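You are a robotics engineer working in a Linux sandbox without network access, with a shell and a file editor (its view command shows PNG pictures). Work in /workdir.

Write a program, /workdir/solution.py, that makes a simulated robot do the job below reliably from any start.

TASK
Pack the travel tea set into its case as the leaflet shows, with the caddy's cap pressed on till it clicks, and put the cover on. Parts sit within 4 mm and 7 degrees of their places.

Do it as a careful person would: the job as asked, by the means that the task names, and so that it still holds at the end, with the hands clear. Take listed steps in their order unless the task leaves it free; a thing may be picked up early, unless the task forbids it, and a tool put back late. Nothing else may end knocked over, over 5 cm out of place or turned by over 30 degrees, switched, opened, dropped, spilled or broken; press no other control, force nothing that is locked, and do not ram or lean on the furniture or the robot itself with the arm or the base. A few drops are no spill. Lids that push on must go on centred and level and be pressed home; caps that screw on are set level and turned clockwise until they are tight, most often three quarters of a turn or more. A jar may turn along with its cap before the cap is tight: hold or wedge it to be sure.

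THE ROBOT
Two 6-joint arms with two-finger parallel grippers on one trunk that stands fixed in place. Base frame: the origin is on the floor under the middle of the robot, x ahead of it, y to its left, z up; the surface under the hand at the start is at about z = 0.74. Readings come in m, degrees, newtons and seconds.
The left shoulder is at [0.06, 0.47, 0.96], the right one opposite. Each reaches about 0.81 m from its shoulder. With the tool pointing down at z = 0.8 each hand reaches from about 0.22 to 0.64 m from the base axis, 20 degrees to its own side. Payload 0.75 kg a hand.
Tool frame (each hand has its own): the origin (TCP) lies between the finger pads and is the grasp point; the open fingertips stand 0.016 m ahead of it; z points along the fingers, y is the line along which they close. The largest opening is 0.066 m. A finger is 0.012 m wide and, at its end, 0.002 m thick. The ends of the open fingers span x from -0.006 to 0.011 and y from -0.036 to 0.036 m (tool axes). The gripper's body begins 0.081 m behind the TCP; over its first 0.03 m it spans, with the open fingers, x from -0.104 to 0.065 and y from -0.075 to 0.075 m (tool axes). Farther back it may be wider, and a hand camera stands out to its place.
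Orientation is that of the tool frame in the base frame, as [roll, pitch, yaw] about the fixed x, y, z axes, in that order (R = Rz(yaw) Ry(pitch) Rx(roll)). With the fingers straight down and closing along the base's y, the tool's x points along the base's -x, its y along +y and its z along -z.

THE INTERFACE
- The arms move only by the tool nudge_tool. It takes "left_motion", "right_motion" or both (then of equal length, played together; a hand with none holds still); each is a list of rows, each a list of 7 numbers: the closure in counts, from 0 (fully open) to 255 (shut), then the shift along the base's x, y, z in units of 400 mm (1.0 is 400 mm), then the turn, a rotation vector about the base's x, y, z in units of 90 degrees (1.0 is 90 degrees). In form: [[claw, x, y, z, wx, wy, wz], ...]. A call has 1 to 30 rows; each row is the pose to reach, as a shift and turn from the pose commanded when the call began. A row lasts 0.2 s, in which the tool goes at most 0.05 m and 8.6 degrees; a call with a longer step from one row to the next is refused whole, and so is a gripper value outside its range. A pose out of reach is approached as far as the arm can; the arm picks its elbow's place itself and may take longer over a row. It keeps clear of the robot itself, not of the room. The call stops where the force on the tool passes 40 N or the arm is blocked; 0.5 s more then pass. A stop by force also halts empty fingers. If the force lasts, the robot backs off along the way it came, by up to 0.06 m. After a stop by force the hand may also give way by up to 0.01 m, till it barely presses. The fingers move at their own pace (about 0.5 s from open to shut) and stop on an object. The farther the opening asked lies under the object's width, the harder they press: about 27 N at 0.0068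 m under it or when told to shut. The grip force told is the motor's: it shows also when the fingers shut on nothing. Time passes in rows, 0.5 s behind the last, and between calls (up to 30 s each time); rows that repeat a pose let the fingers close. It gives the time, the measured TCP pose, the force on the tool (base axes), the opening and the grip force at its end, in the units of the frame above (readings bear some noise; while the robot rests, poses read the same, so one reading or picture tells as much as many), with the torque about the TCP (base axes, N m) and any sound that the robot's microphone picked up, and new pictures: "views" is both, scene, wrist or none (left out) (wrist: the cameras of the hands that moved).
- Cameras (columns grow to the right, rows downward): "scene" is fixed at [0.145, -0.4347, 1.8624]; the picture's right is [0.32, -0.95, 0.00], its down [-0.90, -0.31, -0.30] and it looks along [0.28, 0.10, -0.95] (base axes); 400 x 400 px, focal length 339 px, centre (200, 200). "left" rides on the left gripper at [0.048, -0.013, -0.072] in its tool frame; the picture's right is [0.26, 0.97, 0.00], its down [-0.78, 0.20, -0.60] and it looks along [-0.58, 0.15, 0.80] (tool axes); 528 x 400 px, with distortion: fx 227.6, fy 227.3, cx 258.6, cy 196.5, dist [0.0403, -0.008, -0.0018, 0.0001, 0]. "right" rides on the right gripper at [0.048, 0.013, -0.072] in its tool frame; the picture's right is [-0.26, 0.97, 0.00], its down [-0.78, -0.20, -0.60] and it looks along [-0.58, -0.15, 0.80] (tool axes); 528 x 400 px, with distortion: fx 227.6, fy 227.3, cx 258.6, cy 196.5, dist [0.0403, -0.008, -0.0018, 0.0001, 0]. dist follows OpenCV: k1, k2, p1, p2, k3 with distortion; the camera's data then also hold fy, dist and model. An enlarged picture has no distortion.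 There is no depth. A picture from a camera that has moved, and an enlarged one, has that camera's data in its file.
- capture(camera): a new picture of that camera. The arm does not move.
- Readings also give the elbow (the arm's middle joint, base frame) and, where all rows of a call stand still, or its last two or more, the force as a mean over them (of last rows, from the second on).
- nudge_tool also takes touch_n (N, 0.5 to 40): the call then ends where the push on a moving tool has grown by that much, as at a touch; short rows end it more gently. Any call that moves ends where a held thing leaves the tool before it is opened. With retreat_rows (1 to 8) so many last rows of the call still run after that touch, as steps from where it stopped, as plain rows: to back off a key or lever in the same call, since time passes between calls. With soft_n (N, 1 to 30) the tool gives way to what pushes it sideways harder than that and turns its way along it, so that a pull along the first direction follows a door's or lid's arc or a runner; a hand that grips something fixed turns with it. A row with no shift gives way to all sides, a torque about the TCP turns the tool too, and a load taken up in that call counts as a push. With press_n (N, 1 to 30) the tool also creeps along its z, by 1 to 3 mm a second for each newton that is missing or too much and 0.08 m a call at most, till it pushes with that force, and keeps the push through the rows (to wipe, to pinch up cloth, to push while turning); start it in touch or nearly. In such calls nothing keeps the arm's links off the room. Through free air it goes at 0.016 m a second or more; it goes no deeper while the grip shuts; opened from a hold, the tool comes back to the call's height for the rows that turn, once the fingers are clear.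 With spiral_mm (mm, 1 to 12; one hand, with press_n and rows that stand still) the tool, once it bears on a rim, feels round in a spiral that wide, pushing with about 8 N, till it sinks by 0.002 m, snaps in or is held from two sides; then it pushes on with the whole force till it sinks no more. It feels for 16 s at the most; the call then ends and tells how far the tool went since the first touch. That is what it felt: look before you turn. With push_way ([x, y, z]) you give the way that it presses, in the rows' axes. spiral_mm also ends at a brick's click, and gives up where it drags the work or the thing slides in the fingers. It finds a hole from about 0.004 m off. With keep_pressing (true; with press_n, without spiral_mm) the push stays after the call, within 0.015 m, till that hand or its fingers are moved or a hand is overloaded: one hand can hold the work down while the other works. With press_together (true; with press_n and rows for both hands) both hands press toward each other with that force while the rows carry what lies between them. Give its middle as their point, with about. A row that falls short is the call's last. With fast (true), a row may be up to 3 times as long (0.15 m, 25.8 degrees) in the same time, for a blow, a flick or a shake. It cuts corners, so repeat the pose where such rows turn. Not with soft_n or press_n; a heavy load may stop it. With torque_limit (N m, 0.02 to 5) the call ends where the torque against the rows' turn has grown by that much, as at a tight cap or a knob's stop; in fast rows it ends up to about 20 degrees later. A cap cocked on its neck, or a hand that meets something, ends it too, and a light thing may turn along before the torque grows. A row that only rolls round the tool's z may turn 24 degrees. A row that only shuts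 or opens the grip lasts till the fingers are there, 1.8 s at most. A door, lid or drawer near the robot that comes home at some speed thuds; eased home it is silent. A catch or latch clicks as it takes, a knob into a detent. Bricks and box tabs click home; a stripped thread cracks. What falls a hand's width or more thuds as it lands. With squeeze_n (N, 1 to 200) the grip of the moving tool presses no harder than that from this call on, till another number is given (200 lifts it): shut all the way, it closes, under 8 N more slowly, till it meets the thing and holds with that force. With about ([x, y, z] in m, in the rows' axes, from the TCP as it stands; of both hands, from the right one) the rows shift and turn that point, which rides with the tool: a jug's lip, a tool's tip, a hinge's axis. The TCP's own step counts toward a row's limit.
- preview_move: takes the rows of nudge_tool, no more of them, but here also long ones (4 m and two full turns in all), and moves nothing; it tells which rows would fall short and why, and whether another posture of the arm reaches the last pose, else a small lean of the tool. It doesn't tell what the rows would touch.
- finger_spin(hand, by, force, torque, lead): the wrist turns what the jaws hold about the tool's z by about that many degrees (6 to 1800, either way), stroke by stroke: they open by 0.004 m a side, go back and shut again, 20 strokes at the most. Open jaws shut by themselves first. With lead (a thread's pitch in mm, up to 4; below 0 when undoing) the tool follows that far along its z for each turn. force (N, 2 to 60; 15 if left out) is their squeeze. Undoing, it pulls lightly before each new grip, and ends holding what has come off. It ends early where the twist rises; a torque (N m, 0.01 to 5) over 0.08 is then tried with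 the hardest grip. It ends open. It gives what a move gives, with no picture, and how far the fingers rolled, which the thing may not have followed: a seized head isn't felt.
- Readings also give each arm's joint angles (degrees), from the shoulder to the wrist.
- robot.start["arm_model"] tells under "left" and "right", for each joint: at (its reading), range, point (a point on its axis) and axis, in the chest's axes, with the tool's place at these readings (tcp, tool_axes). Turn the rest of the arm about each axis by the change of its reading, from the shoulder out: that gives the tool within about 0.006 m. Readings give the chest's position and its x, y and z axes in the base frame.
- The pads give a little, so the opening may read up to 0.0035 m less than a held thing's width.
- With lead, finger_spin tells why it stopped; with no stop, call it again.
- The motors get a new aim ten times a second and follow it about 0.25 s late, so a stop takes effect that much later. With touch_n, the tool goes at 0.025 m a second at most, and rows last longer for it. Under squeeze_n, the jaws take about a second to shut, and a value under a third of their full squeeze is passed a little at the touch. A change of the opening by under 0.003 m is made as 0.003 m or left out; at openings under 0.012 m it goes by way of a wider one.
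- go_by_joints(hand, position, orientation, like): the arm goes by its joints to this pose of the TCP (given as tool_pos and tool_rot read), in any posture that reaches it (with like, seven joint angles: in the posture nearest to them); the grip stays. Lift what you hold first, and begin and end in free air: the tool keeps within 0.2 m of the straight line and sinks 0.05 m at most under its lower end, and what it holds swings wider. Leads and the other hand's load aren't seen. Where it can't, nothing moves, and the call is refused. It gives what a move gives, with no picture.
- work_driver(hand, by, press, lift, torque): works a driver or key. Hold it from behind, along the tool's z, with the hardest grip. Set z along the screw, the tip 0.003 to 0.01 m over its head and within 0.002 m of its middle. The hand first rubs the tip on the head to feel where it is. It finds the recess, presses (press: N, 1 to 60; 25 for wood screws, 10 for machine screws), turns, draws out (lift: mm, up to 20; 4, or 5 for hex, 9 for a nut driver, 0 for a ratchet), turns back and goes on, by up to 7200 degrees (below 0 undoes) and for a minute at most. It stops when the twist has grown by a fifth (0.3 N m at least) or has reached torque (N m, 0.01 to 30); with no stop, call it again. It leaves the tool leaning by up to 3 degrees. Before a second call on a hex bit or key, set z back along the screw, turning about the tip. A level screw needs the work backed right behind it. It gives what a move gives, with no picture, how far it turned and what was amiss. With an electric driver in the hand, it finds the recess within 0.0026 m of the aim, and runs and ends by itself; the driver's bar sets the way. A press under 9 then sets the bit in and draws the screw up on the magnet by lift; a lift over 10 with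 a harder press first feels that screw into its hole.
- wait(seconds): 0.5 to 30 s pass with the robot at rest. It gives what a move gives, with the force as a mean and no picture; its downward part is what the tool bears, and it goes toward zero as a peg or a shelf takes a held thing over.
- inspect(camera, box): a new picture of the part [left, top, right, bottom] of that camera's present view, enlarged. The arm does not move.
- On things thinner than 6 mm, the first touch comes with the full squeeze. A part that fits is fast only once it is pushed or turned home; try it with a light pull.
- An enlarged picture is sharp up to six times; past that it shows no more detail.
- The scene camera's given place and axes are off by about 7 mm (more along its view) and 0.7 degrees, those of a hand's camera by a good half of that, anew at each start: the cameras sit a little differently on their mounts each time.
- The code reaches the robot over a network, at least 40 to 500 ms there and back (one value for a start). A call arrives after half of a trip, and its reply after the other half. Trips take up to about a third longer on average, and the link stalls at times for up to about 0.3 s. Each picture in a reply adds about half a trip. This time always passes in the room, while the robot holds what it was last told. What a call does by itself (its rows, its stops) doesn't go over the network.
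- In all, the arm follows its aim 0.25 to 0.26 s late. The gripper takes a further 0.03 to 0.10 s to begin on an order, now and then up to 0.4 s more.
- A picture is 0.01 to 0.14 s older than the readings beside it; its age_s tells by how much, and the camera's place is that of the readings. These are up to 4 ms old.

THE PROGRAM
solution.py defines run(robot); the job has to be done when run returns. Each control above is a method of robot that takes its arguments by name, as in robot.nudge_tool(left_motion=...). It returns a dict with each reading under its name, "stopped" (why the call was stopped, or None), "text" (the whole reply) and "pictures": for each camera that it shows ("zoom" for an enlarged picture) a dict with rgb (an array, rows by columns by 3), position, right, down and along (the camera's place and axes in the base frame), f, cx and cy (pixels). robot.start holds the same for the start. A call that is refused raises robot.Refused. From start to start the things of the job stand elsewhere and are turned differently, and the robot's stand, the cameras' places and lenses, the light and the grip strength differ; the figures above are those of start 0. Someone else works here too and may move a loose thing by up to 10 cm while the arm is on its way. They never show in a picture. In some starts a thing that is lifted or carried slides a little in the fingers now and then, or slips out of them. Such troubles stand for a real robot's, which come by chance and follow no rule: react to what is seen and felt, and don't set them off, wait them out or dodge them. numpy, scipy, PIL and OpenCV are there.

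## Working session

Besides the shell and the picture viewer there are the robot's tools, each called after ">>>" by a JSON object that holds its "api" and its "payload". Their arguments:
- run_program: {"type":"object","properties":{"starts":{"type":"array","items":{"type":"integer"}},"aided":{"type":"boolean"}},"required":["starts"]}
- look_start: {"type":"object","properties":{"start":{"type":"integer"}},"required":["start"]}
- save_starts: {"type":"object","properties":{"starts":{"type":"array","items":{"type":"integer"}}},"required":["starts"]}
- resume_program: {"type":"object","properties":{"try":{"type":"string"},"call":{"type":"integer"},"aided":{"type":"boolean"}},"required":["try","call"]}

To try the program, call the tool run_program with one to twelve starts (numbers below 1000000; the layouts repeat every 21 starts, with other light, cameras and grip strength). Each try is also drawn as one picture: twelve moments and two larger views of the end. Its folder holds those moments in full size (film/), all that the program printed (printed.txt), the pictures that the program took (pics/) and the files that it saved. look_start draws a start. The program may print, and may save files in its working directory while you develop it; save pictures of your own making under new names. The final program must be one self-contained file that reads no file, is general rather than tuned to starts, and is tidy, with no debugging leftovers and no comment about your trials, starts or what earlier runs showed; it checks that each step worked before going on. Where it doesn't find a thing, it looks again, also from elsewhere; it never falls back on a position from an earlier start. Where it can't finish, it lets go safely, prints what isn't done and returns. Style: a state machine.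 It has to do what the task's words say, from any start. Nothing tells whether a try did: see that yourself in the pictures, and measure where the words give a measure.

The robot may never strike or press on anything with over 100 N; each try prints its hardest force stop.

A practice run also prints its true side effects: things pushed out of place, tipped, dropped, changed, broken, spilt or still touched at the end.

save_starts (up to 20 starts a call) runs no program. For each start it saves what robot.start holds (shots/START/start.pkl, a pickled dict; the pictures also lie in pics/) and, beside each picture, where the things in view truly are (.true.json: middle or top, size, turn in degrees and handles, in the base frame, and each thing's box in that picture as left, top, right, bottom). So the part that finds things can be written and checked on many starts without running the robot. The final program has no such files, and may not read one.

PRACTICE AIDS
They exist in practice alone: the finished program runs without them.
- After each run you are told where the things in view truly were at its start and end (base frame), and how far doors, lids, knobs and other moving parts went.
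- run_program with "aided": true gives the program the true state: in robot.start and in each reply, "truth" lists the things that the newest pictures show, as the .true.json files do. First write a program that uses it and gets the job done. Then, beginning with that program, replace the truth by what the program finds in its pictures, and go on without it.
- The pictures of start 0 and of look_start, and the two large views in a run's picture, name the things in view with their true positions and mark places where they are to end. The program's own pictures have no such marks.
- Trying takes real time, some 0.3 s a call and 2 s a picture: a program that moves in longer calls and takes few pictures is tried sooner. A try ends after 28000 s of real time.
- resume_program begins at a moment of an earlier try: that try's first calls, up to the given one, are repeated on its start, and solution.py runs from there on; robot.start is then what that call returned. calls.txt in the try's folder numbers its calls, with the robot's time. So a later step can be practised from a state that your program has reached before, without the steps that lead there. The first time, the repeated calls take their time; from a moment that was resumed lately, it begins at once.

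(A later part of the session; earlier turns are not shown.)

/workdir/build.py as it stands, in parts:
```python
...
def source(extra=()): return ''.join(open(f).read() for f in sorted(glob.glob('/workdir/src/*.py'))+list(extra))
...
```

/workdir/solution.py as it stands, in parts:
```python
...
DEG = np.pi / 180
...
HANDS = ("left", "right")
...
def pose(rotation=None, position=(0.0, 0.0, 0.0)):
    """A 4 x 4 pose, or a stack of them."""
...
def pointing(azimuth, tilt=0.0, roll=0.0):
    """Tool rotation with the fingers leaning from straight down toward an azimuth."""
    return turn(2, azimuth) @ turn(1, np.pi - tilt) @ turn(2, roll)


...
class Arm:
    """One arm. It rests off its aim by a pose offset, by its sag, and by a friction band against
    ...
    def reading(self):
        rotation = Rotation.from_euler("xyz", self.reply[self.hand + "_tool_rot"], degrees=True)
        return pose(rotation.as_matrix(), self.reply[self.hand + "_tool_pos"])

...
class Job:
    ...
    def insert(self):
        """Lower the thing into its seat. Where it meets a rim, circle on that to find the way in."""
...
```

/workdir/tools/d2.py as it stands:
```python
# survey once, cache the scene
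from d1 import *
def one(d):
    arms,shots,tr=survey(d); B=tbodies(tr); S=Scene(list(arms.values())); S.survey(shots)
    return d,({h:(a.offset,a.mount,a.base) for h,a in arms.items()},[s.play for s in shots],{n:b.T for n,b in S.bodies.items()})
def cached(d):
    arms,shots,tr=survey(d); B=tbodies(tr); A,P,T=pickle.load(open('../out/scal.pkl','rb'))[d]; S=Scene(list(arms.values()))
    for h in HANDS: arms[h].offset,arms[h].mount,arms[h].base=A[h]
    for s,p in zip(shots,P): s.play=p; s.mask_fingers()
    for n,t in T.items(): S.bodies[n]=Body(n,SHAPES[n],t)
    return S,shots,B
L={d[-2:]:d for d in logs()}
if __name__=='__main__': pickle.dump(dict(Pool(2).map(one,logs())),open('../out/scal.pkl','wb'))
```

```bash
cd /workdir && cat src/b_shapes.py src/c_view.py
```

```text
# ---------------------------------------------------------------- shapes (given in millimetres)

class Convex:
    """A convex solid: the hull of 3-D corners, or an (r, z) profile turned about the z axis."""

    def __init__(self, corners):
        corners = np.array(corners, float) * MM
        self.round = corners.shape[1] == 2
        if self.round:
            a = np.arange(64) * np.pi / 32
            r, z = corners[:, :1], corners[:, 1:]
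            self.points = np.stack([r * np.cos(a), r * np.sin(a), z + 0 * a], -1).reshape(-1, 3)
            corners = np.r_[corners, corners * [-1, 1]]
        else:
            self.points = corners
        planes = np.unique(ConvexHull(corners).equations.round(7), axis=0)
        self.planes = planes[planes[:, 0] >= 0] if self.round else planes

    def gap(self, P):
        """Distance of points from the surface, negative inside."""
        if self.round:
            P = np.stack([np.hypot(P[..., 0], P[..., 1]), P[..., 2]], -1)
        return (P @ self.planes[:, :-1].T + self.planes[:, -1]).max(-1)

    def outline(self, eye, count):
        """Points and tangents of the silhouette as seen from an eye."""
        rays = self.points - eye
        along = unit(rays.mean(0))
        across = unit(np.cross(along, [0.31, 0.57, 0.76]))
        flat = rays @ np.stack([across, np.cross(along, across)], 1) / np.maximum(rays @ along, MM)[:, None]
        ring = cv2.convexHull((flat * 1000).astype(np.float32), returnPoints=False)[:, 0]
        ring = np.r_[ring, ring[0]]
        length = np.r_[0, np.cumsum(norm(np.diff(flat[ring], axis=0), axis=1))]
        at = (np.arange(count) + 0.5) / count * length[-1]
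        i = np.searchsorted(length, at) - 1
        a, b = self.points[ring[i]], self.points[ring[i + 1]]
        return a + ((at - length[i]) / (length[i + 1] - length[i]))[:, None] * (b - a), unit(b - a)


def box(x, y, z):
    return Convex(list(itertools.product(x, y, z)))


def circle(r, z, count=40, centre=(0, 0), ridge=0.0):
    """Edge samples: point, tangent, and the half width of a bright band
    (0 for a plain edge, below 0 for one that is brighter on its right)."""
    a = (np.arange(count) + 0.5) * 2 * np.pi / count
    c, s, o = np.cos(a), np.sin(a), np.zeros(count)
    return np.stack([(centre[0] + r * c) * MM, (centre[1] + r * s) * MM, o + z * MM, -s, c, o, o + ridge * MM], 1)


def lip(edges, eye):
    """Edges with each bright band, taken as a round lip, given by its silhouettes from an eye."""
    bands = np.concatenate([edges[edges[:, 6] > 0] * [1, 1, 1, way, way, way, 1] for way in (-1, 1)])
    across = unit(np.cross(bands[:, 3:6], bands[:, :3] - eye))
    shown = across[:, 2] > np.where((across * bands[:, :3])[:, :2].sum(1) > 0, -0.2, 0.15)
    bands = np.c_[bands[:, :3] + bands[:, 6:] * across, bands[:, 3:6], -bands[:, 6]]
    return np.r_[edges[edges[:, 6] <= 0], bands[shown]]


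def signed(edges, way):
    """The edges of an outline that is brighter outside (way 1) or inside (way -1), seen from above."""
    return edges * [1, 1, 1, way, way, way, 0] - [0, 0, 0, 0, 0, 0, MM]


def line(a, b, step=6.0):
    a, b = np.array(a, float), np.array(b, float)
    count = max(2, int(norm(b - a) / step))
    share = (np.arange(count)[:, None] + 0.5) / count
    return np.c_[(a + share * (b - a)) * MM, np.tile(np.r_[unit(b - a), 0.0], (count, 1))]


def rectangle(x, y, z, step=6.0, centre=(0, 0), corner=0.0):
    """The sides of a rectangle, but for some length at each corner."""
    ends = np.array([(centre[0] + i * x, centre[1] + j * y, z) for i, j in ((-1, -1), (1, -1), (1, 1), (-1, 1))])
    return np.concatenate([line(a + corner * unit(b - a), b - corner * unit(b - a), step)
                           for a, b in zip(np.roll(ends, 1, 0), ends)])


def band(r, z, out, up, *paints, count=16, centre=(0, 0)):
    """A colour patch: points on a circle, their normals, and the paints that they may show."""
    rows = circle(r, z, count, centre)
    return rows[:, :3], unit(np.c_[out * rows[:, 4], -out * rows[:, 3], np.full(count, up)]), paints


def spots(points, *paints, normal=UP):
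    """A colour patch of single points."""
    points = np.array(list(points), float) * MM
    return points, np.tile(normal, (len(points), 1)), paints


def frame(x, y, z, *paints, step=40.0, out=0.0):
    """A colour patch along a rectangle."""
    rows = rectangle(x, y, z, step)
    return rows[:, :3], unit(np.c_[out * rows[:, 4], -out * rows[:, 3], np.ones(len(rows))]), paints


class Shape:
    """Convex pieces, the edges drawn on them, the silhouettes that are edges too (piece, samples,
    lowest and highest z), and the colour patches. Seen from close by, or fallen over, a thing may
    show finer edges. A hollow thing hides its own edges only behind its walls."""

    def __init__(self, pieces, edges=(), outlines=(), patches=(), fine=None, walls=None):
        self.pieces, self.patches, self.round, self.contents = pieces, patches, pieces[0].round, []
        self.walls = Shape(walls) if walls else self
        self.points = np.concatenate([piece.points for piece in pieces])
        self.outlines = [(pieces[i], *rest) for i, *rest in outlines]
        self.edges = np.concatenate(edges) if edges else np.zeros((0, 7))
        self.fine = np.concatenate(fine) if fine else self.edges
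        low, high = self.points.min(0), self.points.max(0)
        self.middle, self.height = (low + high) / 2, high[2]
        self.corners = np.array([self.middle] + list(itertools.product(*zip(low, high))))
        self.size = norm(self.points - self.middle, axis=1).max()
        self.radius = norm(self.points[:, :2], axis=1).max()

    def gap(self, P):
        return np.min([piece.gap(P) for piece in self.pieces], axis=0)


# A colour is log green, log red less that, and log blue less that, all against the fingers' grey.
TINTS = np.float32([[0, 1, 0], [1, -1, -1], [0, 0, 1]])
PAINTS = {name: np.float32(values) for name, values in {
    "table": (1.0, -0.12, -0.07, 0.22, 0.025, 0.025), "wood": (1.35, 0.165, -0.32, 0.17, 0.035, 0.065),
    "foam": (1.1, 0.03, -0.01, 0.15, 0.02, 0.02), "paper": (1.58, 0.0, 0.0, 0.14, 0.025, 0.025),
    "wicker": (1.05, 0.2, -0.33, 0.22, 0.045, 0.07), "cloth": (0.7, 0.25, -0.1, 0.36, 0.27, 0.2),
    "handle": (0.6, 0.2, -0.1, 0.29, 0.06, 0.055), "rim": (1.46, 0.02, -0.085, 0.15, 0.035, 0.035),
    "green": (1.04, -0.06, -0.24, 0.12, 0.04, 0.04), "green inside": (0.92, -0.15, -0.15, 0.16, 0.025, 0.025),
    "blue": (0.42, -0.06, 0.21, 0.17, 0.08, 0.08), "blue inside": (0.9, -0.05, 0.025, 0.15, 0.015, 0.02),
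    "white": (1.08, 0.04, -0.09, 0.14, 0.055, 0.05), "white inside": (0.95, 0.0, -0.018, 0.16, 0.015, 0.02),
    "black": (0.0, 0.19, -0.3, 0.22, 0.04, 0.06), "black inside": (-0.35, 0.2, -0.18, 0.25, 0.075, 0.09),
    "clay": (0.2, 0.56, -0.29, 0.12, 0.04, 0.04), "clay inside": (-0.4, 0.51, -0.17, 0.22, 0.1, 0.075),
    "cream": (1.19, 0.085, -0.21, 0.12, 0.025, 0.03), "cream inside": (0.68, 0.05, -0.175, 0.24, 0.022, 0.045),
    "foil": (1.25, 0.1, -0.4, 0.29, 0.055, 0.13), "label": (0.1, 0.85, -0.28, 0.2, 0.13, 0.075),
    "tin": (1.45, 0.0, -0.025, 0.24, 0.03, 0.032), "tin side": (0.58, 0.16, -0.3, 0.15, 0.1, 0.1),
    "steel": (1.55, -0.025, 0.015, 0.23, 0.03, 0.03), "steel inside": (0.92, -0.03, 0.055, 0.25, 0.016, 0.02),
    "mesh": (0.72, 0.08, -0.2, 0.16, 0.1, 0.09), "lid": (0.87, 0.335, -0.09, 0.12, 0.04, 0.04),
    "scoop": (0.56, 0.28, -0.33, 0.18, 0.05, 0.11),
}.items()}
PAINTS.update({name + " lit": (values + np.float32([0.25, 0, 0, 0.15, 0.01, 0.01])) for name, values in PAINTS.items()})
GROUND = ("table", "wood", "foam")


def vessel(profile, rim, thick, inside, outside):
    """An open pot with a round lip, which is centred level with its profile's last point."""
    top, wide = profile[-1][1], max(r for r, _ in profile)
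    return Shape([Convex(profile)], [circle(rim + 0.2, top + 0.4, 56, ridge=1.6)], [(0, 64, 3.0, top - 3.0)],
                 [band(0.6 * rim, top, 0, 1, inside, count=8), band(rim, top + 0.4, 0, 1, "rim"),
                  band(wide - 1, np.tile([0.35, 0.55, 0.75], 10) * top, 1, -0.2, outside, count=30),
                  band(wide + 8, 0, 1, 0.3, *GROUND)], fine=[circle(rim, top, 56, ridge=thick)])


def cup(inside, outside):
    return vessel([(14, 0), (18.45, 4.5), (20.75, 9), (22, 15), (23.6, 33)], 21.85, 1.05, inside, outside)


def trough(section, *sides):
    return Convex([(x, side * y, z) for x in (-53, 53) for side in sides for y, z in section])


PARTS = {
    "scoop": Shape(
        [trough([(0, 0), (4, 0.6), (8, 2.7), (10.4, 7), (10.9, 11), (10.9, 14.3)], -1, 1)],
        [line((-52, y, 14.3), (52, y, 14.3), 4) for y in (-10.9, -8.05, 8.05, 10.9)]
        + [line((x, side * a[0], a[1]), (x, side * b[0], b[1]), 1.2) for x in (-53, 53) for side in (-1, 1)
           for a, b in (((0, 2.7), (3.3, 3.1)), ((3.3, 3.1), (6.5, 5.5)), ((6.5, 5.5), (8.05, 11)), ((8.05, 14.3), (10.9, 14.3)))],
        [(0, 90, -1, 13.8)],
        [spots(itertools.product(range(-30, 31, 12), (-5, 5), [8]), "scoop"),
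         spots(itertools.product((-47, 47), (-5, 0, 5), [6]), "scoop"), frame(62, 21, 4, *GROUND, step=14, out=0.5)],
        walls=[trough(part, side) for side in (-1, 1) for part in (
            [(0, 0), (4, 0.6), (8, 2.7), (6.5, 5.5), (0, 2.7)], [(8, 2.7), (10.9, 9), (10.9, 14.3), (8.05, 14.3), (6.5, 5.5)])]),
    "green cup": cup("green inside", "green"),
    "blue cup": cup("blue inside", "blue"),
    "white cup": cup("white inside", "white"),
    "black cup": cup("black inside", "black"),
    "pot": vessel([(21, 0), (27.7, 6), (29.55, 11), (30, 17), (29.75, 30), (28.45, 44.9)], 26.95, 1.05, "clay inside", "clay"),
    "pitcher": vessel([(19, 0), (24.6, 6), (26.45, 11), (27.05, 17), (26.35, 35), (24.95, 59.1)], 23.8, 1.2, "cream inside", "cream"),
    "caddy": Shape(
        [Convex([(21.55, 0), (22.55, 1), (22.55, 50), (21.55, 51)]), Convex([(20.1, 51), (20.1, 61.5), (18.8, 62.4)])],
        [circle(18.8, 62.4), circle(22.55, 43.5), circle(22.55, 7.5)], [(0, 56, -1, 49), (1, 40, 54, 62)],
        [band(12, 63, 0, 1, "foil"), band(22.5, 36, 1, 0, "label"), band(22.5, 14, 1, 0, "label"),
         band(31, 0, 1, 0.3, *GROUND)]),
    "cap": Shape(
        [Convex([(22.7, -0.3), (22.7, 14.35), (21.25, 16)])], [circle(21.25, 16, 56)], [(0, 56, -1, 13.8)],
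        [band(18, 16, 0, 1, "tin"), band(8, 16, 0, 1, "tin", count=6), band(23, 7, 1, 0, "tin side"),
         band(31, 0, 1, 0.6, *GROUND)], fine=[circle(21.25, 16, 56), circle(22.7, 14.35, 56)]),
    "infuser": Shape(
        [Convex([(26.9, 25.3), (26.9, 36.6)]), Convex([(21, 0), (23.1, 2), (23.1, 25.3)])],
        [circle(25.2, 36.6, 56, ridge=1.7)], [(0, 56, 24, 35.5), (1, 48, -1, 24)],
        [band(14, 37, 0, 1, "steel inside", count=8), band(25, 37, 0, 1, "steel"), band(23, 14, 1, -0.4, "mesh"),
         band(34, 0, 1, 0.3, *GROUND)], fine=[circle(26.9, 36.6, 56), circle(23.5, 36.6, 56)]),
    "lid": Shape(
        [Convex([(27.5, 7), (27.35, 9.2), (18, 12), (7, 14)]), Convex([(7.9, 13), (6.9, 25), (6.7, 26.8)]),
         Convex([(21, 0), (21, 7)])],
        [], [(0, 72, 0, 30)],
        [band(23, 10, 0, 1, "lid"), band(12, 13, 0, 1, "lid", count=8), band(36, 2, 1, 0.8, *GROUND)],
        fine=[circle(27.35, 9.2, 60), circle(6.7, 26.8, 20)]),
}

FOAM, FLOOR = 25.0, 10.0
POCKETS = {"green cup": (-102, -23.8, 23.3), "blue cup": (-34, -23.8, 23.3), "white cup": (34, -23.8, 23.3),
           "black cup": (102, -23.8, 23.3), "pot": (-88, 47, 31.45), "pitcher": (5, 47, 28.5), "caddy": (92, 47, 23.95)}
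SLOT = (0, -71.5)
CASE = Shape(
    [box((-138.5, 138.5), (-93.5, 93.5), (0, FOAM)), box((-146, 146), (-101, 101), (0, FLOOR))],
    [circle(r, FOAM, 32, (x, y)) for x, y, r in POCKETS.values()]
    + [rectangle(54.55, 12.85, FOAM, centre=SLOT), signed(rectangle(134.9, 89.8, FOAM + 1.1), 1)], [],
    [spots(itertools.product(range(-120, 121, 60), (-70, 8), [FOAM]), "foam"), frame(124, 82, FOAM, "foam"),
     spots([(x + i, y + j, FLOOR + 1) for x, y, _ in list(POCKETS.values())[4:] for i, j in ((-7, 0), (7, 0), (0, 7), (0, -7))], "wood"),
     frame(166, 121, 0, "table", "wood", out=0.5)])
COVER = Shape(
    [box((-144.1, 144.1), (-99.2, 99.2), (0, 86.8)), box((-54.2, 54.2), (-7.7, 7.7), (107, 118)),
     box((-46, 46), (-5, 5), (86.8, 107))],
    [rectangle(144.1, 99.2, 86.8, 8)], [(0, 150, -1, 86), (1, 60, 100, 130)],
    [frame(130, 85, 87, "wood", step=70), spots([(x, 0, 116) for x in range(-36, 37, 12)], "handle"),
     frame(165, 120, 0, "table", out=3.0), frame(80, 50, 87, "wood")])
BOARD = Shape(
    [box((-140, 140), (-160, 160), (0, 8))], [signed(rectangle(140, 160, 8), -1)], [],
    [frame(128, 148, 8, "wood"), frame(154, 174, 0, "table", out=0.3)])
BASKET = Shape(
    [Convex([(i * x, j * y, z) for i in (-1, 1) for j in (-1, 1) for x, y, z in ((200, 135, 0), (205, 140, 77))]),
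     Convex([(i * x, j * y, z) for i in (-1, 1) for j in (-1, 1) for x, y, z in ((195, 130, 77), (170, 60, 138))])],
    [signed(rectangle(205, 140, 75, 8, corner=20), -1)], [],
    [frame(199, 134, 72, "wicker"), frame(175, 110, 40, "wicker", "cloth"), frame(222, 157, 0, "table", out=2.0)],
    walls=[box((-150, 150), (-60, 60), (0, 100))])
LEAFLET = Shape(
    [Convex([(x, y, z) for y in (-210, 210) for x, z in ((-96.5, 0), (96.5, 0), (0, 265))])], [], [],
    [spots([(-96.5 + 0.364 * z, y, z) for y in range(-195, 196, 30) for z in (8, 50)], "paper", normal=(-0.94, 0, 0.34)),
     spots([(-96.5 + 0.364 * z, y, z) for y in (-200, 200) for z in range(20, 200, 30)], "paper", normal=(-0.94, 0, 0.34)),
     spots([(-108, y, 0) for y in range(-200, 201, 25)] + [(x, y, 0) for x in (-90, -70) for y in (-230, 230)], "table")])

# Where each thing belongs: on what, at which place in that, and how far it has to go in.
SEATS = {"scoop": ("case", (*SLOT, 20.5), 5.5),
         **{name: ("case", (x, y, FLOOR), 16) for name, (x, y, _) in POCKETS.items()},
         "cap": ("caddy", (0, 0, 52.5), 10), "infuser": ("pot", (0, 0, 19.5), 26.5), "lid": ("infuser", (0, 0, 30), 7),
         "cover": ("case", (0, 0, FLOOR), 17)}

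PAD_X, TIP = 2.4, 17.0


def fingers(width):
    """Both fingers of a gripper that is open by a width (m), in the tool frame."""
    def corner(x, y, z):
        return PAD_X + x, side * (width / MM / 2 + y), z

    pieces, edges = [], []
    for side in (-1, 1):
        pieces.append(Convex([corner(s * x, y, z) for s in (-1, 1) for x, y, z in (
            (5.1, 0, TIP), (5.1, 2.5, TIP), (13.5, 17.5, -21), (27, 6, -47), (19, 25, -47), (22, 8, -75), (20, 27, -75))]))
        edges += [line(corner(4, 0, TIP), corner(-4, 0, TIP), 1.0), line(corner(5.1, 2.5, TIP), corner(13.45, 17.5, -21), 2.5),
                  line(corner(-5.1, 0, TIP), corner(-24.85, 5.5, -41), 3.5)]
    return Shape(pieces, edges)


class Body:
    """A thing in the room."""

    def __init__(self, name, shape, T):
        self.name, self.shape, self.T = name, shape, T

    @property
    def middle(self):
        return apply(self.T, self.shape.middle)

    def gap(self, P):
        return self.shape.gap(apply(inv(self.T), P))


def filled(places):
    """The case with parts at places in it: their edges count as its own, their colours stand for its pockets'."""
    shape = copy.copy(CASE)
    shape.contents = [Body(name, PARTS[name], T) for name, T in places.items() if name in PARTS]
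    tops = [(apply(body.T, points), normals, paints) for body in shape.contents[:5] for points, normals, paints in body.shape.patches[:1]]
    shape.patches = CASE.patches[:2] + tops + CASE.patches[3:]
    return shape


# ---------------------------------------------------------------- pictures and edge fitting

GAMMA, CLOSE_BY = 2.2, 0.15


def camera_pose(picture):
    u, _, v = np.linalg.svd(np.stack([picture["right"], picture["down"], picture["along"]], 1))
    return pose(u @ v, picture["position"])


def read(image, uv):
    if uv.ndim == 2:
        return read(image, uv[None])[0]
    uv = uv.astype(np.float32)
    return cv2.remap(image, uv[..., 0], uv[..., 1], cv2.INTER_LINEAR)


class Shot:
    """A hand camera's picture, with the joint readings and the opening that go with it."""

    def __init__(self, arm, picture):
        self.arm, self.fingers, self.play, self.cached = arm, fingers(arm.width), np.zeros(6), (None, None)
        self.q = joints(arm.given_base, camera_pose(picture) @ inv(arm.given_mount))
        self.focal = np.float32([picture["f"], picture["fy"]])
        self.centre = np.float32([picture["cx"], picture["cy"]]) - 0.5
        self.distortion = np.float32(picture["dist"])
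        self.light = cv2.GaussianBlur(picture["rgb"].astype(np.float32) ** GAMMA, (0, 0), 0.7)
        self.colour, self.paints = np.log(self.light ** (1 / GAMMA) + 12) @ TINTS, {}
        self.open = np.zeros(self.light.shape[:2], np.uint8)
        self.open[2:-2, 2:-2] = 255

    @property
    def tool(self):
        q = self.q + self.arm.offset + self.play
        key = q.tobytes() + self.arm.base.tobytes()
        if key != self.cached[0]:
            self.cached = key, chain(self.arm.base, q)[0]
        return self.cached[1]

    @property
    def camera(self):
        return self.tool @ self.arm.mount

    def mask(self, shape, T):
        """Leave out the pixels that a shape hides, and return them."""
        mask = np.zeros_like(self.open)
        for piece in shape.pieces:
            hull = cv2.convexHull(self.pixels(apply(inv(self.camera) @ T, piece.points)).astype(np.float32))
            cv2.fillConvexPoly(mask, np.round(hull).astype(np.int32), 255)
        self.open[cv2.dilate(mask, np.ones((7, 7))) > 0] = 0
        return mask

    def mask_fingers(self):
        """Leave out the fingers, and take their grey as the colour reference."""
        inside = self.colour[cv2.erode(self.mask(self.fingers, self.tool), np.ones((9, 9))) > 0]
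        self.colour -= np.median(inside[inside[:, 0] <= np.percentile(inside[:, 0], 75)], axis=0)

    def painted(self, paints):
        """A picture of how well each pixel fits any of some paints (0 to 255)."""
        for name in set(paints) - set(self.paints):
            off = np.square((self.colour - PAINTS[name][:3]) / PAINTS[name][3:]) @ np.float32([1, 1, 1]) / 7
            self.paints[name] = (255 / (1 + off * off * off)).astype(np.uint8)
        return functools.reduce(np.maximum, (self.paints[name] for name in paints))

    def pixels(self, P):
        """Pixel places of points given in the camera's frame."""
        depth = np.maximum(P[..., 2], MM)
        x, y = np.clip(P[..., 0] / depth, -9, 9), np.clip(P[..., 1] / depth, -9, 9)
        k1, k2, p1, p2, k3 = self.distortion
        r = np.minimum(x * x + y * y, 3.0)
        gain = 1 + r * (k1 + r * (k2 + r * k3)) + 2 * p1 * y + 2 * p2 * x
        return np.stack([x * gain + p2 * r, y * gain + p1 * r], -1) * self.focal + self.centre

    def shows(self, points):
        """Which points of the room lie in the open part of the picture."""
        uv = self.pixels(apply(inv(self.camera), points)).round().astype(int)
        return self.open[np.clip(uv[..., 1], 0, len(self.open) - 1), np.clip(uv[..., 0], 0, len(self.open[0]) - 1)] > 0

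    def samples(self, shape, T, others):
        """A shape's visible drawn edges, and its silhouettes where they keep clear of those."""
        camera, fallen = self.camera, lean(T) > 35 * DEG
        seen, eye = inv(camera) @ T, apply(inv(T), camera[:3, 3])
        parts = [lip(shape.fine, eye) if fallen or norm(eye - shape.middle) < CLOSE_BY else shape.edges]
        for piece, count, low, high in shape.outlines:
            P, tangents = piece.outline(eye, count)
            parts.append(np.c_[P, tangents, np.zeros(count)][fallen | (P[:, 2] > low * MM) & (P[:, 2] < high * MM)])
        rows = np.concatenate(parts)
        some = np.flatnonzero(self.shows(apply(T, rows[:, :3])))
        some = some[~hidden(camera[:3, 3], apply(T, rows[some, :3]), [Body("", shape.walls, T)], -0.6 * MM)]
        P, drawn = apply(seen, rows[some, :3]), some < len(parts[0])
        uv = self.pixels(P)
        apart = norm(uv[:, None] - uv[drawn], axis=2).min(1, initial=np.inf)
        rows = rows[some[drawn | (apart > 3 + 0.4 / np.maximum(P[:, 2], 0.05))]]
        return rows[~hidden(camera[:3, 3], apply(T, rows[:, :3]), others, 1.5 * MM)]

    def edges(self, shape, T, others):
        """A shape's visible edge samples: pixel, normal, band half width, and slope by pose."""
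        inside = [Body(body.name, body.shape, T @ body.T) for body in shape.contents]
        rows = self.samples(shape, T, [*others, *inside])
        for body, placed in zip(shape.contents, inside):
            own = self.samples(body.shape, placed.T, [*others, Body("", shape, T), *(set(inside) - {placed})])
            rows = np.r_[rows, np.c_[apply(body.T, own[:, :3]), own[:, 3:6] @ body.T[:3, :3].T, own[:, 6]]]
        T = inv(self.camera) @ T
        P = apply(T, rows[:, :3])
        uv = self.pixels(P)
        tangent = unit(self.pixels(P + 1e-4 * rows[:, 3:6] @ T[:3, :3].T) - uv)
        normal = np.stack([tangent[:, 1], -tangent[:, 0]], 1)
        slope = np.stack([((self.pixels(P + 1e-5 * T[:3, k]) - uv) * normal).sum(1) / 1e-5 for k in range(3)], 1)
        return uv, normal, rows[:, 6] * norm(slope, axis=1), np.c_[slope, np.cross(rows[:, :3], slope)]

    def response(self, uv, normal, band, offsets):
        """How much like an edge, or like a bright band, the picture is along each normal."""
        tangent = normal[:, None, ::-1] * [-1, 1]
        at = uv[:, None] + offsets[:, None] * normal[:, None]

        def colours(by):
            there = at + by[:, None, None] * normal[:, None]
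            return sum(read(self.light, there + k * tangent) for k in (-1, 0, 1)) / 3

        reach = np.where(band > 0, band * 1.3 + 1.2, 1.0)
        before, after = colours(-reach), colours(reach)
        level = GAMMA * ((before + after).mean(1, keepdims=True) / 2 + 16 ** GAMMA)
        strength = norm((after - before) / level, axis=2)
        strength[(band[:, None] < 0) & ((after - before).sum(2) > 0)] *= 0.2
        if (band > 0).any():
            middle = (colours(-0.4 * band) + colours(0.4 * band)) / 2
            rise, fall = (np.maximum((middle - side) / level @ np.float32([0.3, 0.45, 0.75]), 0) for side in (before, after))
            strength = np.where(band[:, None] > 0, np.minimum(rise, fall) + 0.3 * np.sqrt(rise * fall), strength)
        sides = reach[:, None, None] * normal[:, None]
        return strength * (read(self.open, at - sides) > 250) * (read(self.open, at + sides) > 250)


def hidden(eye, P, bodies, margin):
    """Which points lie behind any of the bodies, grown by a margin, as seen from an eye."""
    result = np.zeros(len(P), bool)
    far = norm(P - eye, axis=1)
    rays = (P - eye) / far[:, None]
    for body in bodies:
        middle = body.middle - eye
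        nearest = rays @ middle
        half = np.sqrt(np.maximum((body.shape.size + 3 * MM) ** 2 - (middle @ middle - nearest ** 2), 0))
        end = np.minimum(nearest + half, far - (MM if margin < 0 else 5 * MM))
        some = np.flatnonzero((half > 0) & (end > nearest - half) & ~result)
        if len(some):
            at = end[some, None] - np.linspace(0, 1, 16) ** 1.7 * (end - nearest + half)[some, None]
            result[some] = body.gap(eye + rays[some, None] * at[..., None]).min(1) < margin
    return result


class Fit:
    """A shape's pose from the edges in some shots, searched within sigma of a start pose.

    sigma is in the shape's own axes, or in those of a pivot. information is the weight of the
    result and support the share of edges that agree with it.
    """

    DRAWS = np.random.default_rng(0).normal(size=(600, 6)) * np.linspace(0, 1.3, 600)[:, None] ** 0.5

    def __init__(self, shots, shape, start, sigma, others=(), pivot=None):
        self.T, self.information, self.support, self.count = start, np.zeros((6, 6)), 0.0, 0
        self.root = frame_twists(start if pivot is None else pivot, start) * sigma
        for search in (2.2, 0.7, 0.0, 0.0):
            seen = [(shot, shot.edges(shape, self.T, others)) for shot in shots]
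            seen = [(shot, edges) for shot, edges in seen if len(edges[0]) > 7]
            self.count = sum(len(edges[0]) for _, edges in seen)
            if self.count < 12:
                self.support = 0.0
                return
            J = np.concatenate([edges[3] for _, edges in seen])
            width = np.clip(search * np.percentile(norm(J @ self.root, axis=1), 80), 3.0, 30.0)
            offsets = np.arange(-np.ceil(width) - 1, np.ceil(width) + 1.1, 0.5)
            strength = np.concatenate([shot.response(*edges[:3], offsets) for shot, edges in seen]).astype(np.float32)
            x = self._search(strength, offsets, J, self.root * search / 2.2) if width > 3.0 else np.zeros(6)
            self.T = self.T @ exp6(self._refine(strength, offsets, J, log6(inv(start) @ self.T), x))

    def _search(self, strength, offsets, J, root):
        """The small pose change that lays the most samples on edges, by random search."""
        centre, every = np.zeros(6), np.arange(len(J))
        for scale in (1.0, 0.45, 0.2):
            merit = cv2.GaussianBlur(strength / (strength + 0.15), (0, 1), sigmaX=max(1.0, 0.33 * offsets[-1] * scale))
            trials = centre + self.DRAWS * scale
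            index = np.clip(np.round((trials @ (J @ root).T - offsets[0]) * 2).astype(int), 0, len(offsets) - 1)
            centre = trials[(merit[every, index].mean(1) - 0.001 * (trials ** 2).sum(1)).argmax()]
        return root @ centre

    def _refine(self, strength, offsets, J, strayed, x):
        """Robust least squares on the nearest strong edge of each sample."""
        a, b, c = strength[:, :-2], strength[:, 1:-1], strength[:, 2:]
        peak = np.where((b >= a) & (b > c) & (b > 0.04) & (a > 0) & (c > 0), b / (b + 0.15), 0.0)
        place = offsets[1:-1] + 0.25 * np.clip((a - c) / np.minimum(a - 2 * b + c, -1e-6), -1, 1)
        stiffness, every = inv(self.root @ self.root.T), np.arange(len(J))
        blur = np.hypot(0.9, 0.3 * MM * norm(J[:, :3], axis=1))[:, None]
        place, J = place / blur, J / blur
        for tolerance in np.geomspace(max(1.5, offsets[-1] / 5), 1.2, 5):
            miss = place - (J @ x)[:, None]
            best = (peak ** 2 * np.exp(-0.5 * (miss / (1.5 * tolerance)) ** 2)).argmax(1)
            miss, found = miss[every, best], peak[every, best]
            weight = min(1.0, 60 / len(J)) / 0.5 ** 2 * found / (1 + (miss / tolerance) ** 2) ** 2
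            self.information = J.T @ (J * weight[:, None])
            x = x + np.linalg.solve(self.information + stiffness, J.T @ (weight * miss) - stiffness @ (strayed + x))
        self.support = float(np.mean(np.minimum(found / 0.4, 1) * np.exp(-0.5 * miss ** 2)))
        return x


def agreement(shots, patch, poses, others):
    """For each pose, the share of a patch's visible points that show its paint."""
    points, normals, paints, poses = np.float32(patch[0]), np.float32(patch[1]), patch[2], np.float32(poses)
    P, N = apply(poses, points), normals @ np.swapaxes(poses[:, :3, :3], 1, 2)
    middles, size = P.mean(1), norm(points - points.mean(0), axis=1).max()
    agreed, seen = np.zeros((2, len(poses)))
    for shot in shots:
        camera = shot.camera.astype(np.float32)
        C = (middles - camera[:3, 3]) @ camera[:3, :3]
        some = np.flatnonzero((np.abs(C[:, :2]) < C[:, 2:] * [1.2, 0.9] + 1.5 * size).all(1))
        if len(some):
            rays = P[some] - camera[:3, 3]
            far = np.einsum("ijk,ijk->ij", rays, rays)
            facing = -np.einsum("ijk,ijk->ij", rays, N[some]) / np.sqrt(far)
            uv = shot.pixels((rays.reshape(-1, 3) @ camera[:3, :3]).reshape(rays.shape))
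            weight = (read(shot.open, uv) > 250) * np.clip(3 * facing - 0.3, 0, 1) / (0.3 + far / 0.09)
            if others and weight.any():
                weight[weight > 0] *= ~hidden(camera[:3, 3], P[some][weight > 0], others, 1.5 * MM)
            agreed[some] += (weight * read(shot.painted(paints), uv)).mean(1) / 255
            seen[some] += weight.mean(1)
    return (agreed + 0.02) / (seen + 0.08)


def likeness(shots, patches, poses, others=()):
    """For each pose, how well the colours in the shots agree with some patches (0 to 1).
    Of many poses, only the better ones are tried on the later patches."""
    score, left = np.ones(len(poses)), np.arange(len(poses))
    for patch in patches:
        left = left[np.argsort(-score[left])[:max(300, len(left) // 5)]] if patch is not patches[0] else left
        for chunk in np.array_split(left, len(left) // 8000 + 1):
            score[chunk] *= agreement(shots, patch, poses[chunk], others) + 0.05
    result = np.zeros(len(poses))
    result[left] = score[left] ** (1 / len(patches)) - 0.05
    return result
```

```bash
cd /workdir && cat exp/probe.py; cat runs/021_start5/printed.txt | head -60; cat exp/devrun.py; cat tools/lg.py; cat build.py; cat tools/p1.py
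```

```text
def run(robot):
    arm = Arm(robot, "right"); base = pose(pointing(0), arm.reading[:3, 3]); first=True
    def ok(*Ts):
        nonlocal first
        Ts=np.array(Ts); rows = np.c_[np.zeros(len(Ts)), (Ts[:, :3, 3] - base[:3, 3]) / 0.4, Rotation.from_matrix(Ts[:, :3, :3] @ base[:3, :3].T).as_rotvec(degrees=True) / 90]
        o = robot.preview_move(right_motion=rows.tolist())
        return o["text"]
    out=[]
    for x, y in [(0.10,-0.1),(0.14,-0.1),(0.16,-0.1),(0.18,-0.1),(0.19,-0.1),(0.20,-0.1),(0.21,-0.1),(0.14,0.0),(0.18,0.0),(0.20,0.0),(0.14,0.08),(0.0,-0.1),(0.16,-0.25),(0.2,-0.3),(0.2,-0.7),(0.16,-0.75)]:
        t = ok(pose(pointing(np.pi/2), (x, y, 1.0)), pose(pointing(np.pi/2), (x, y, 0.76)))
        out.append("%s %s" % ((x, y), t))
    open("probe.txt","w").write("\n".join(out)); print(out[0][:600])
(0.1, -0.1) right hand would fall short: row 2 (row 2: the arm would meet the robot's body; short by 0.081 m and 0.0 degrees; no clear posture reaches the last pose from here)


# ======== development harness
import pickle, time, traceback, copy, os
np.set_printoptions(suppress=True, precision=1, linewidth=200)
DEV = dict(blocked=6, stops=2, calls=1000, cpu=500, wall=2400, until=None, quiet=False)
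DEV.update(DEVCFG)
class Abort(Exception): pass
NAMES = {'fitted tea case':'case','clay brewing pot':'pot','sharing pitcher':'pitcher','sealed travel caddy':'caddy','steel infuser':'infuser','clay pot lid':'lid','bamboo tea scoop':'scoop','bamboo case cover':'cover','travel caddy cap':'cap','tea ware board':'board'}
class Logged:
    def __init__(s, robot):
        s.robot, s.start, s.Refused, s.log, s.tag, s.truth, s.stops, s.t0, s.c0 = robot, robot.start, robot.Refused, [], "", [], 0, time.time(), time.process_time()
        s.log.append(dict(name="start", tag="", args={}, out=dict(robot.start)))
    def __getattr__(s, name):
        def call(**k):
            o = getattr(s.robot, name)(**k); d = dict(o)
            d["pictures"] = {c: {a: b for a, b in p.items() if a != "rgb"} for c, p in (o.get("pictures") or {}).items()}
            s.log.append(dict(name=name, tag=s.tag, args=k, out=d))
            if name == "capture": s.truth = o.get("truth") or []
            s.stops += bool(o.get("stopped") and "left the" not in o["stopped"])
            for line in o["text"].splitlines():
                if not line.startswith(("left_", "right_", "left joints", "right joints", "clock", "chest", "taken", "truth", "stops so")): print("   TEXT", len(s.log) - 1, line[:130])
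            if s.stops > DEV["stops"] or len(s.log) > DEV["calls"] or time.process_time() - s.c0 > DEV["cpu"] or time.time() - s.t0 > DEV["wall"]: raise Abort()
            return o
        return call
def snapshot(job):
    rs = [(a.robot, a.reply) for a in job.arms]
    for a in job.arms: a.robot, a.reply = None, {k: v for k, v in a.reply.items() if k not in ("pictures", "truth")}
    import io
    class P(pickle.Pickler):
        def persistent_id(s, o):
            if isinstance(o, Shape): return "shape:" + next((n for n, v in SHAPES.items() if v is o), "case")
            if isinstance(o, type) and o.__module__ == Job.__module__: return "class:" + o.__name__
            if isinstance(o, Shot): return "shot:"
        def reducer_override(s, o):
            if type(o).__module__ == Job.__module__ and not isinstance(o, type): return object.__new__, (type(o),), o.__dict__
            return NotImplemented
    f = io.BytesIO(); P(f).dump(job)
    for a, (r, y) in zip(job.arms, rs): a.robot, a.reply = r, y
    return f.getvalue()
def terr(robot, name, T):
    c = apply(T, SHAPES[name].middle)
    ts = [t for t in robot.truth if NAMES.get(t["name"]) == name or ("cup" in name and t["name"] == "tasting cup")]
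    if not ts: return "-"
    t = min(ts, key=lambda t: norm(np.array(t["centre"]) - c))
    return "%s tilt %.0f/%s" % ((c - t["centre"]) / MM, lean(T) / DEG, t["tilt"]) + ("" if SHAPES[name].round else " yaw %.1f" % ((heading(T) / DEG - t["yaw"] + 90) % 180 - 90))
def run(robot):
    import contextlib
    with open("trace.txt", "w", buffering=1) as f, contextlib.redirect_stdout(f): run_(robot)
    lines = open("trace.txt").read().splitlines()
    print("\n".join(l[:250] for l in lines[-2:]))
def run_(robot):
    robot = Logged(robot); job = Job(robot); snaps = {}
    out = []
    look0 = Job.look
    def look(s, focus=None, *a, **k):
        snaps["look", len(robot.log)] = (focus, snapshot(s))
        r = look0(s, focus, *a, **k); B = s.scene.bodies; F = r[1]
        print("   look %d: %d seen%s" % (len(robot.log) - 1, len(F), " LOST %s" % s.scene.lost if s.scene.lost else ""),
              "| %s %s %s" % (focus, "%.2f" % F[focus].support if focus in F else "UNSEEN", terr(robot, focus, B[focus].T)) if focus else "",
              "| held %.2f %s grip %s" % (F[s.name].support if s.name in F else -1, terr(robot, s.name, s.arm.tool @ inv(s.grip)), log6(inv(s.leg.grip) @ s.grip) / [MM, MM, MM, DEG, DEG, DEG]) if s.grip is not None else "")
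        return r
    Job.look = look
    straight0, init0 = Arm.straight, Blocked.__init__
    def straight(s, T, *a, **k):
        straight0(s, T, *a, **k); s.miss = (s.tool - T)[:3, 3] / MM
        if robot.tag in ("set_down", "press", "insert"): print("      %d miss" % (len(robot.log) - 1), s.miss, "f", np.array(s.reply[s.hand + "_contact_force"]), "gap %.1f" % (job.gap() / MM) if job.grip is not None else "")
    Arm.straight = straight
    def init(s, *a): print("   BLOCKED", len(robot.log) - 1, str(a)[:80], [f.name for f in traceback.extract_stack()[-6:-1]]); init0(s, *a)
    Blocked.__init__ = init
    state = job.survey
    try:
        while state:
            robot.tag = state.__name__; snaps["state", len(robot.log) - 1, state.__name__] = snapshot(job)
            a = job.arm
            if state.__name__ == "approach":
                g = job.leg; print("== %s %s cost %.1f tilt %.0f/%.0f %s" % (job.name, g.arm.hand, g.cost, 180 - lean(g.take) / DEG, 180 - lean(g.leave) / DEG, "seat" if g.goal is None else np.round(g.goal[:3, 3], 3).tolist()),
                                   "t=%.0f cpu=%.0f wall=%.0f" % (max(a.reply["clock"] for a in job.arms), time.process_time() - robot.c0, time.time() - robot.t0))
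            elif state.__name__ not in ("select", "grasp", "check"):
                print("%d %s %s" % (len(robot.log) - 1, state.__name__, job.name), "w=%.1f f=%s" % (a.width / MM, np.array(a.reply[a.hand + "_contact_force"])))
            if DEV["until"] in job.done or job.tries["blocked"] > DEV["blocked"]: break
            state = job.step(state)
    except Exception:
        print(traceback.format_exc()[-900:])
    Job.look, Arm.straight, Blocked.__init__ = look0, straight0, init0
    pickle.dump((robot.log, snaps), open("log.pkl", "wb"))
    print("END calls=%d t=%.0f cpu=%.0f wall=%.0f" % (len(robot.log), max(a.reply["clock"] for a in job.arms), time.process_time() - robot.c0, time.time() - robot.t0), "left:", [n for n in SEATS if n not in job.done], {k: v for k, v in job.tries.items() if k not in SEATS and k != "survey" and v or v > 2})
import sys,pickle,glob,io,json,os; from dev import *
def rundir(run): return sorted(glob.glob(f'/workdir/runs/{run}*'))[0]
def load(run): return pickle.load(open(rundir(run)+'/log.pkl','rb'))
def thaw(data):
    class U(pickle.Unpickler):
        def find_class(s,m,n): return Exception if n=='Refused' else super().find_class(m,n)
        def persistent_load(s,k):
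            a,b=k.split(':'); return SHAPES.get(b) if a=='shape' else getattr(sol,b) if a=='class' else None
    j=U(io.BytesIO(data)).load(); S=j.scene
    if S.packed: S.shapes=dict(SHAPES); S.shapes['case']=S.bodies['case'].shape=filled(S.packed)
    return j
class Run:
    def __init__(s,run):
        s.dir=rundir(run); s.log,s.snaps=load(run)
        fs=sorted(glob.glob(s.dir+'/pics/*.png'),key=lambda f:int(os.path.basename(f).split('_')[0]))
        fs=[f for f in fs if not os.path.basename(f).startswith('000')]
        s.files=dict(zip([i for i,e in enumerate(s.log) if e['name']=='capture'],fs))
    def picture(s,i):
        p=dict(list(s.log[i]['out']['pictures'].values())[0]); p['rgb']=cv2.imread(s.files[i])[...,::-1].copy(); return p
    def look(s,i):
        "job before look i, its focus, and the (masked) shot"
        focus,data=s.snaps['look',i]; job=thaw(data); p=s.picture(i); shot=Shot(job.arm,p); shot.rgb=p['rgb']; shot.play=job.arm.play.copy(); shot.mask_fingers()
        return job,focus,shot
    def state(s,i,name=None): return thaw(next(v for k,v in s.snaps.items() if k[0]=='state' and k[1]==i and name in (None,k[2])))
    def truth(s,i): return s.log[i]['out'].get('truth')
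def crop(shot,bodies,box=None,S=2.0,others=()):
    im=cv2.resize(shot.rgb,None,fx=S,fy=S,interpolation=cv2.INTER_CUBIC); im=np.uint8(255*(im/255.)**.8)
    for k,b in enumerate(bodies):
        for u in shot.edges(b.shape,b.T,others)[0]: cv2.circle(im,tuple(int(x) for x in np.round((u+.5)*S-.5)),1,[(255,0,255),(0,255,255),(0,255,0)][k%3],-1)
    return im if box is None else im[int(box[1]*S):int(box[3]*S),int(box[0]*S):int(box[2]*S)]
if __name__=='__main__':
    log,snaps=load(sys.argv[1]); a,b=int(sys.argv[2]),int(sys.argv[3])
    for i in range(a,min(b+1,len(log))):
        e=log[i]; o=e['out']
        if e['name']!='nudge_tool': print(i,e['name'],e['tag']); continue
        h='left' if 'left_motion' in e['args'] else 'right'; r=np.array(e['args'][h+'_motion'])
        print(i,e['tag'][:8],h[0],len(r),'d',(r[-1,1:4]*400).round(0),(r[-1,4:]*90).round(0),'p',(np.array(o[h+'_tool_pos'])*1e3).round(1),'q',np.array(o[h+'_joint angles'])[[0,1,3,4,5,6]].round(0),'f',np.array(o[h+'_contact_force']).round(0),'w%.1f'%(o[h+'_grip_width']*1e3),'STOP' if o['stopped'] else '',o.get('heard',''))
import glob,sys
def source(extra=()): return ''.join(open(f).read() for f in sorted(glob.glob('/workdir/src/*.py'))+list(extra))
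if __name__=='__main__':
    # python build.py            -> the final program;   python build.py dev "stops=0, until='scoop'"  -> with the harness
    s=source()
    if len(sys.argv)>1: s+='DEVCFG = dict(%s)\n'%''.join(sys.argv[2:])+open('/workdir/exp/devrun.py').read()
    open('/workdir/solution.py','w').write(s.rstrip()+'\n'); compile(s,'solution','exec'); print(len(s.splitlines()),'lines')
from d2 import *
def scenes():
    out={}
    for k,d in L.items(): S,shots,B=cached(d); out[int(k)%21]=(S,[shots[0].arm,shots[-1].arm])
    for i in range(21):
        if i in out: continue
        st=pickle.load(open(f'../shots/{i}/start.pkl','rb'))
        class R: start=st
        arms=[Arm(R,h) for h in HANDS]; S=Scene(arms); tr=[]
        import json
        for f in sorted(glob.glob(f'../shots/{i}/**/*scene*.true.json',recursive=True)):
            j=json.load(open(f)); tr+=j if isinstance(j,list) else j.get('things',j)
        S.bodies=tbodies(tr); out[i]=(S,arms)
    return out
def one(a):
    i,(S,arms)=a; o=f'{i:2d} '; t0=time.time()
    for n,(par,at,ent) in SEATS.items():
        if n not in S.bodies or par not in S.bodies: o+=f' {n[:3]}?'; continue
        goal=S.seat(n); o+=f' {n[:3]}:'
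        for _ in range(3):
            g=plan(S,arms,n)
            if g is None: o+='NONE'; break
            o+=f'{g.arm.hand[0].upper()}{(np.pi-lean(g.take))/DEG:.0f}/{(np.pi-lean(g.leave))/DEG:.0f}'+(f'[{g.cost:.0f}]' if g.cost>6 else '')
            if g.goal is None: break
            S.bodies[n].T=g.goal
        S.bodies[n].T=goal
    return o+' %.0fs'%(time.time()-t0)
if __name__=='__main__':
    A=scenes()
    for v in A.values():
        for a in v[1]: a.robot=None; a.reply=None
    for o in Pool(2).imap(one,[e for e in sorted(A.items()) if len(sys.argv)<2 or str(e[0]) in sys.argv[1:]]): print(o,flush=True)
```

```bash
cd /workdir && cat runs/021_start5/probe.txt | cut -c1-220; ls runs/021_start5; ls runs/020_start5
```

```text
(0.1, -0.1) right hand would fall short: row 2 (row 2: the arm would meet the robot's body; short by 0.081 m and 0.0 degrees; no clear posture reaches the last pose from here)
(0.14, -0.1) right hand would fall short: row 2 (row 2: the arm would meet the robot's body; short by 0.081 m and 0.0 degrees; no clear posture reaches the last pose from here)
(0.16, -0.1) right hand would fall short: row 2 (row 2: the arm would meet the robot's body; short by 0.081 m and 0.0 degrees; no clear posture reaches the last pose from here)
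(0.18, -0.1) right hand would fall short: row 2 (row 2: the arm would meet the robot's body; short by 0.081 m and 0.0 degrees; no clear posture reaches the last pose from here)
(0.19, -0.1) right hand would fall short: row 2 (row 2: the arm would meet the robot's body; short by 0.081 m and 0.0 degrees; no clear posture reaches the last pose from here)
(0.2, -0.1) right hand would fall short: row 2 (row 2: the arm would meet the robot's body; short by 0.081 m and 0.0 degrees; no clear posture reaches the last pose from here)
(0.21, -0.1) right hand would fall short: row 2 (row 2: the arm would meet the robot's body; short by 0.078 m and 0.0 degrees; no clear posture reaches the last pose from here)
(0.14, 0.0) right hand would fall short: row 2 (row 2: the arm would meet the robot's body; short by 0.081 m and 0.0 degrees; no clear posture reaches the last pose from here)
(0.18, 0.0) right hand would fall short: row 2 (row 2: the arm would meet the robot's body; short by 0.081 m and 0.0 degrees; no clear posture reaches the last pose from here)
(0.2, 0.0) right hand would fall short: row 2 (row 2: the arm would meet the robot's body; short by 0.081 m and 0.0 degrees; no clear posture reaches the last pose from here)
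(0.14, 0.08) right hand would fall short: row 1, 2 (row 1: the arm is stretched; short by 0.007 m and 2.0 degrees; no clear posture reaches the last pose from here)
(0.0, -0.1) right hand would fall short: row 2 (row 2: the arm would meet the robot's body; short by 0.081 m and 0.0 degrees; no clear posture reaches the last pose from here)
(0.16, -0.25) right hand would fall short: row 2 (row 2: the arm would meet the robot's body; short by 0.081 m and 0.0 degrees; no clear posture reaches the last pose from here)
(0.2, -0.3) right hand would fall short: row 2 (row 2: the arm would meet the robot's body; short by 0.081 m and 0.0 degrees; no clear posture reaches the last pose from here)
(0.2, -0.7) every row is in reach
(0.16, -0.75) every row is in reach
calls.txt
film
film.png
pics
printed.txt
probe.txt
solution.py
calls.txt
film
film.png
log.pkl
pics
printed.txt
solution.py
trace.txt
```

View /workdir/start0/pics/000_scene.png

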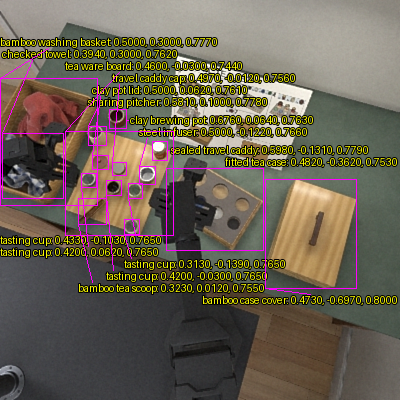

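```bash
cd /workdir && cat > exp/probe.py <<'EOF'

def run(robot):
    out=[]
    for hand in HANDS:
        arm = Arm(robot, hand); base = pose(pointing(0), arm.reading[:3, 3]); s = arm.side
        def ok(*Ts):
            Ts=np.array(Ts); rows = np.c_[np.zeros(len(Ts)), (Ts[:, :3, 3] - base[:3, 3]) / 0.4, Rotation.from_matrix(Ts[:, :3, :3] @ base[:3, :3].T).as_rotvec(degrees=True) / 90]
            return robot.preview_move(**{hand + "_motion": rows.tolist()})["text"][:150]
        for y in (0.1, 0.3, 0.45):
            for R, nm in ((pointing(np.pi, 30*DEG), "tip30"), (pointing(0), "down0")):
                for z in (0.76, 0.80):
                    t = ok(pose(R, (0.36, s*y, 1.0)), pose(R, (0.36, s*y, z)), pose(R, (0.12, s*y, z)))
                    out.append("%s front y=%.2f z=%.2f %s %s" % (hand, s*y, z, nm, t))
        for x in (0.215, 0.225, 0.235, 0.245):
            R = pointing(0)
            out.append("%s down x=%.3f %s" % (hand, x, ok(pose(R, (x, s*0.1, 1.0)), pose(R, (x, s*0.1, 0.76)))))
        for y in (0.55, 0.6, 0.65):
            R = pointing(0)
            out.append("%s side y=%.3f %s" % (hand, y, ok(pose(R, (0.2, s*y, 1.0)), pose(R, (0.2, s*y, 0.76)))))
    open("probe.txt","w").write("\n".join(out))
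EOF
python - <<'EOF'
import sys; sys.path.insert(0,'/workdir')
import build
open('/workdir/solution.py','w').write(build.source(['/workdir/exp/probe.py']))
EOF
```

```text
(no output)
```

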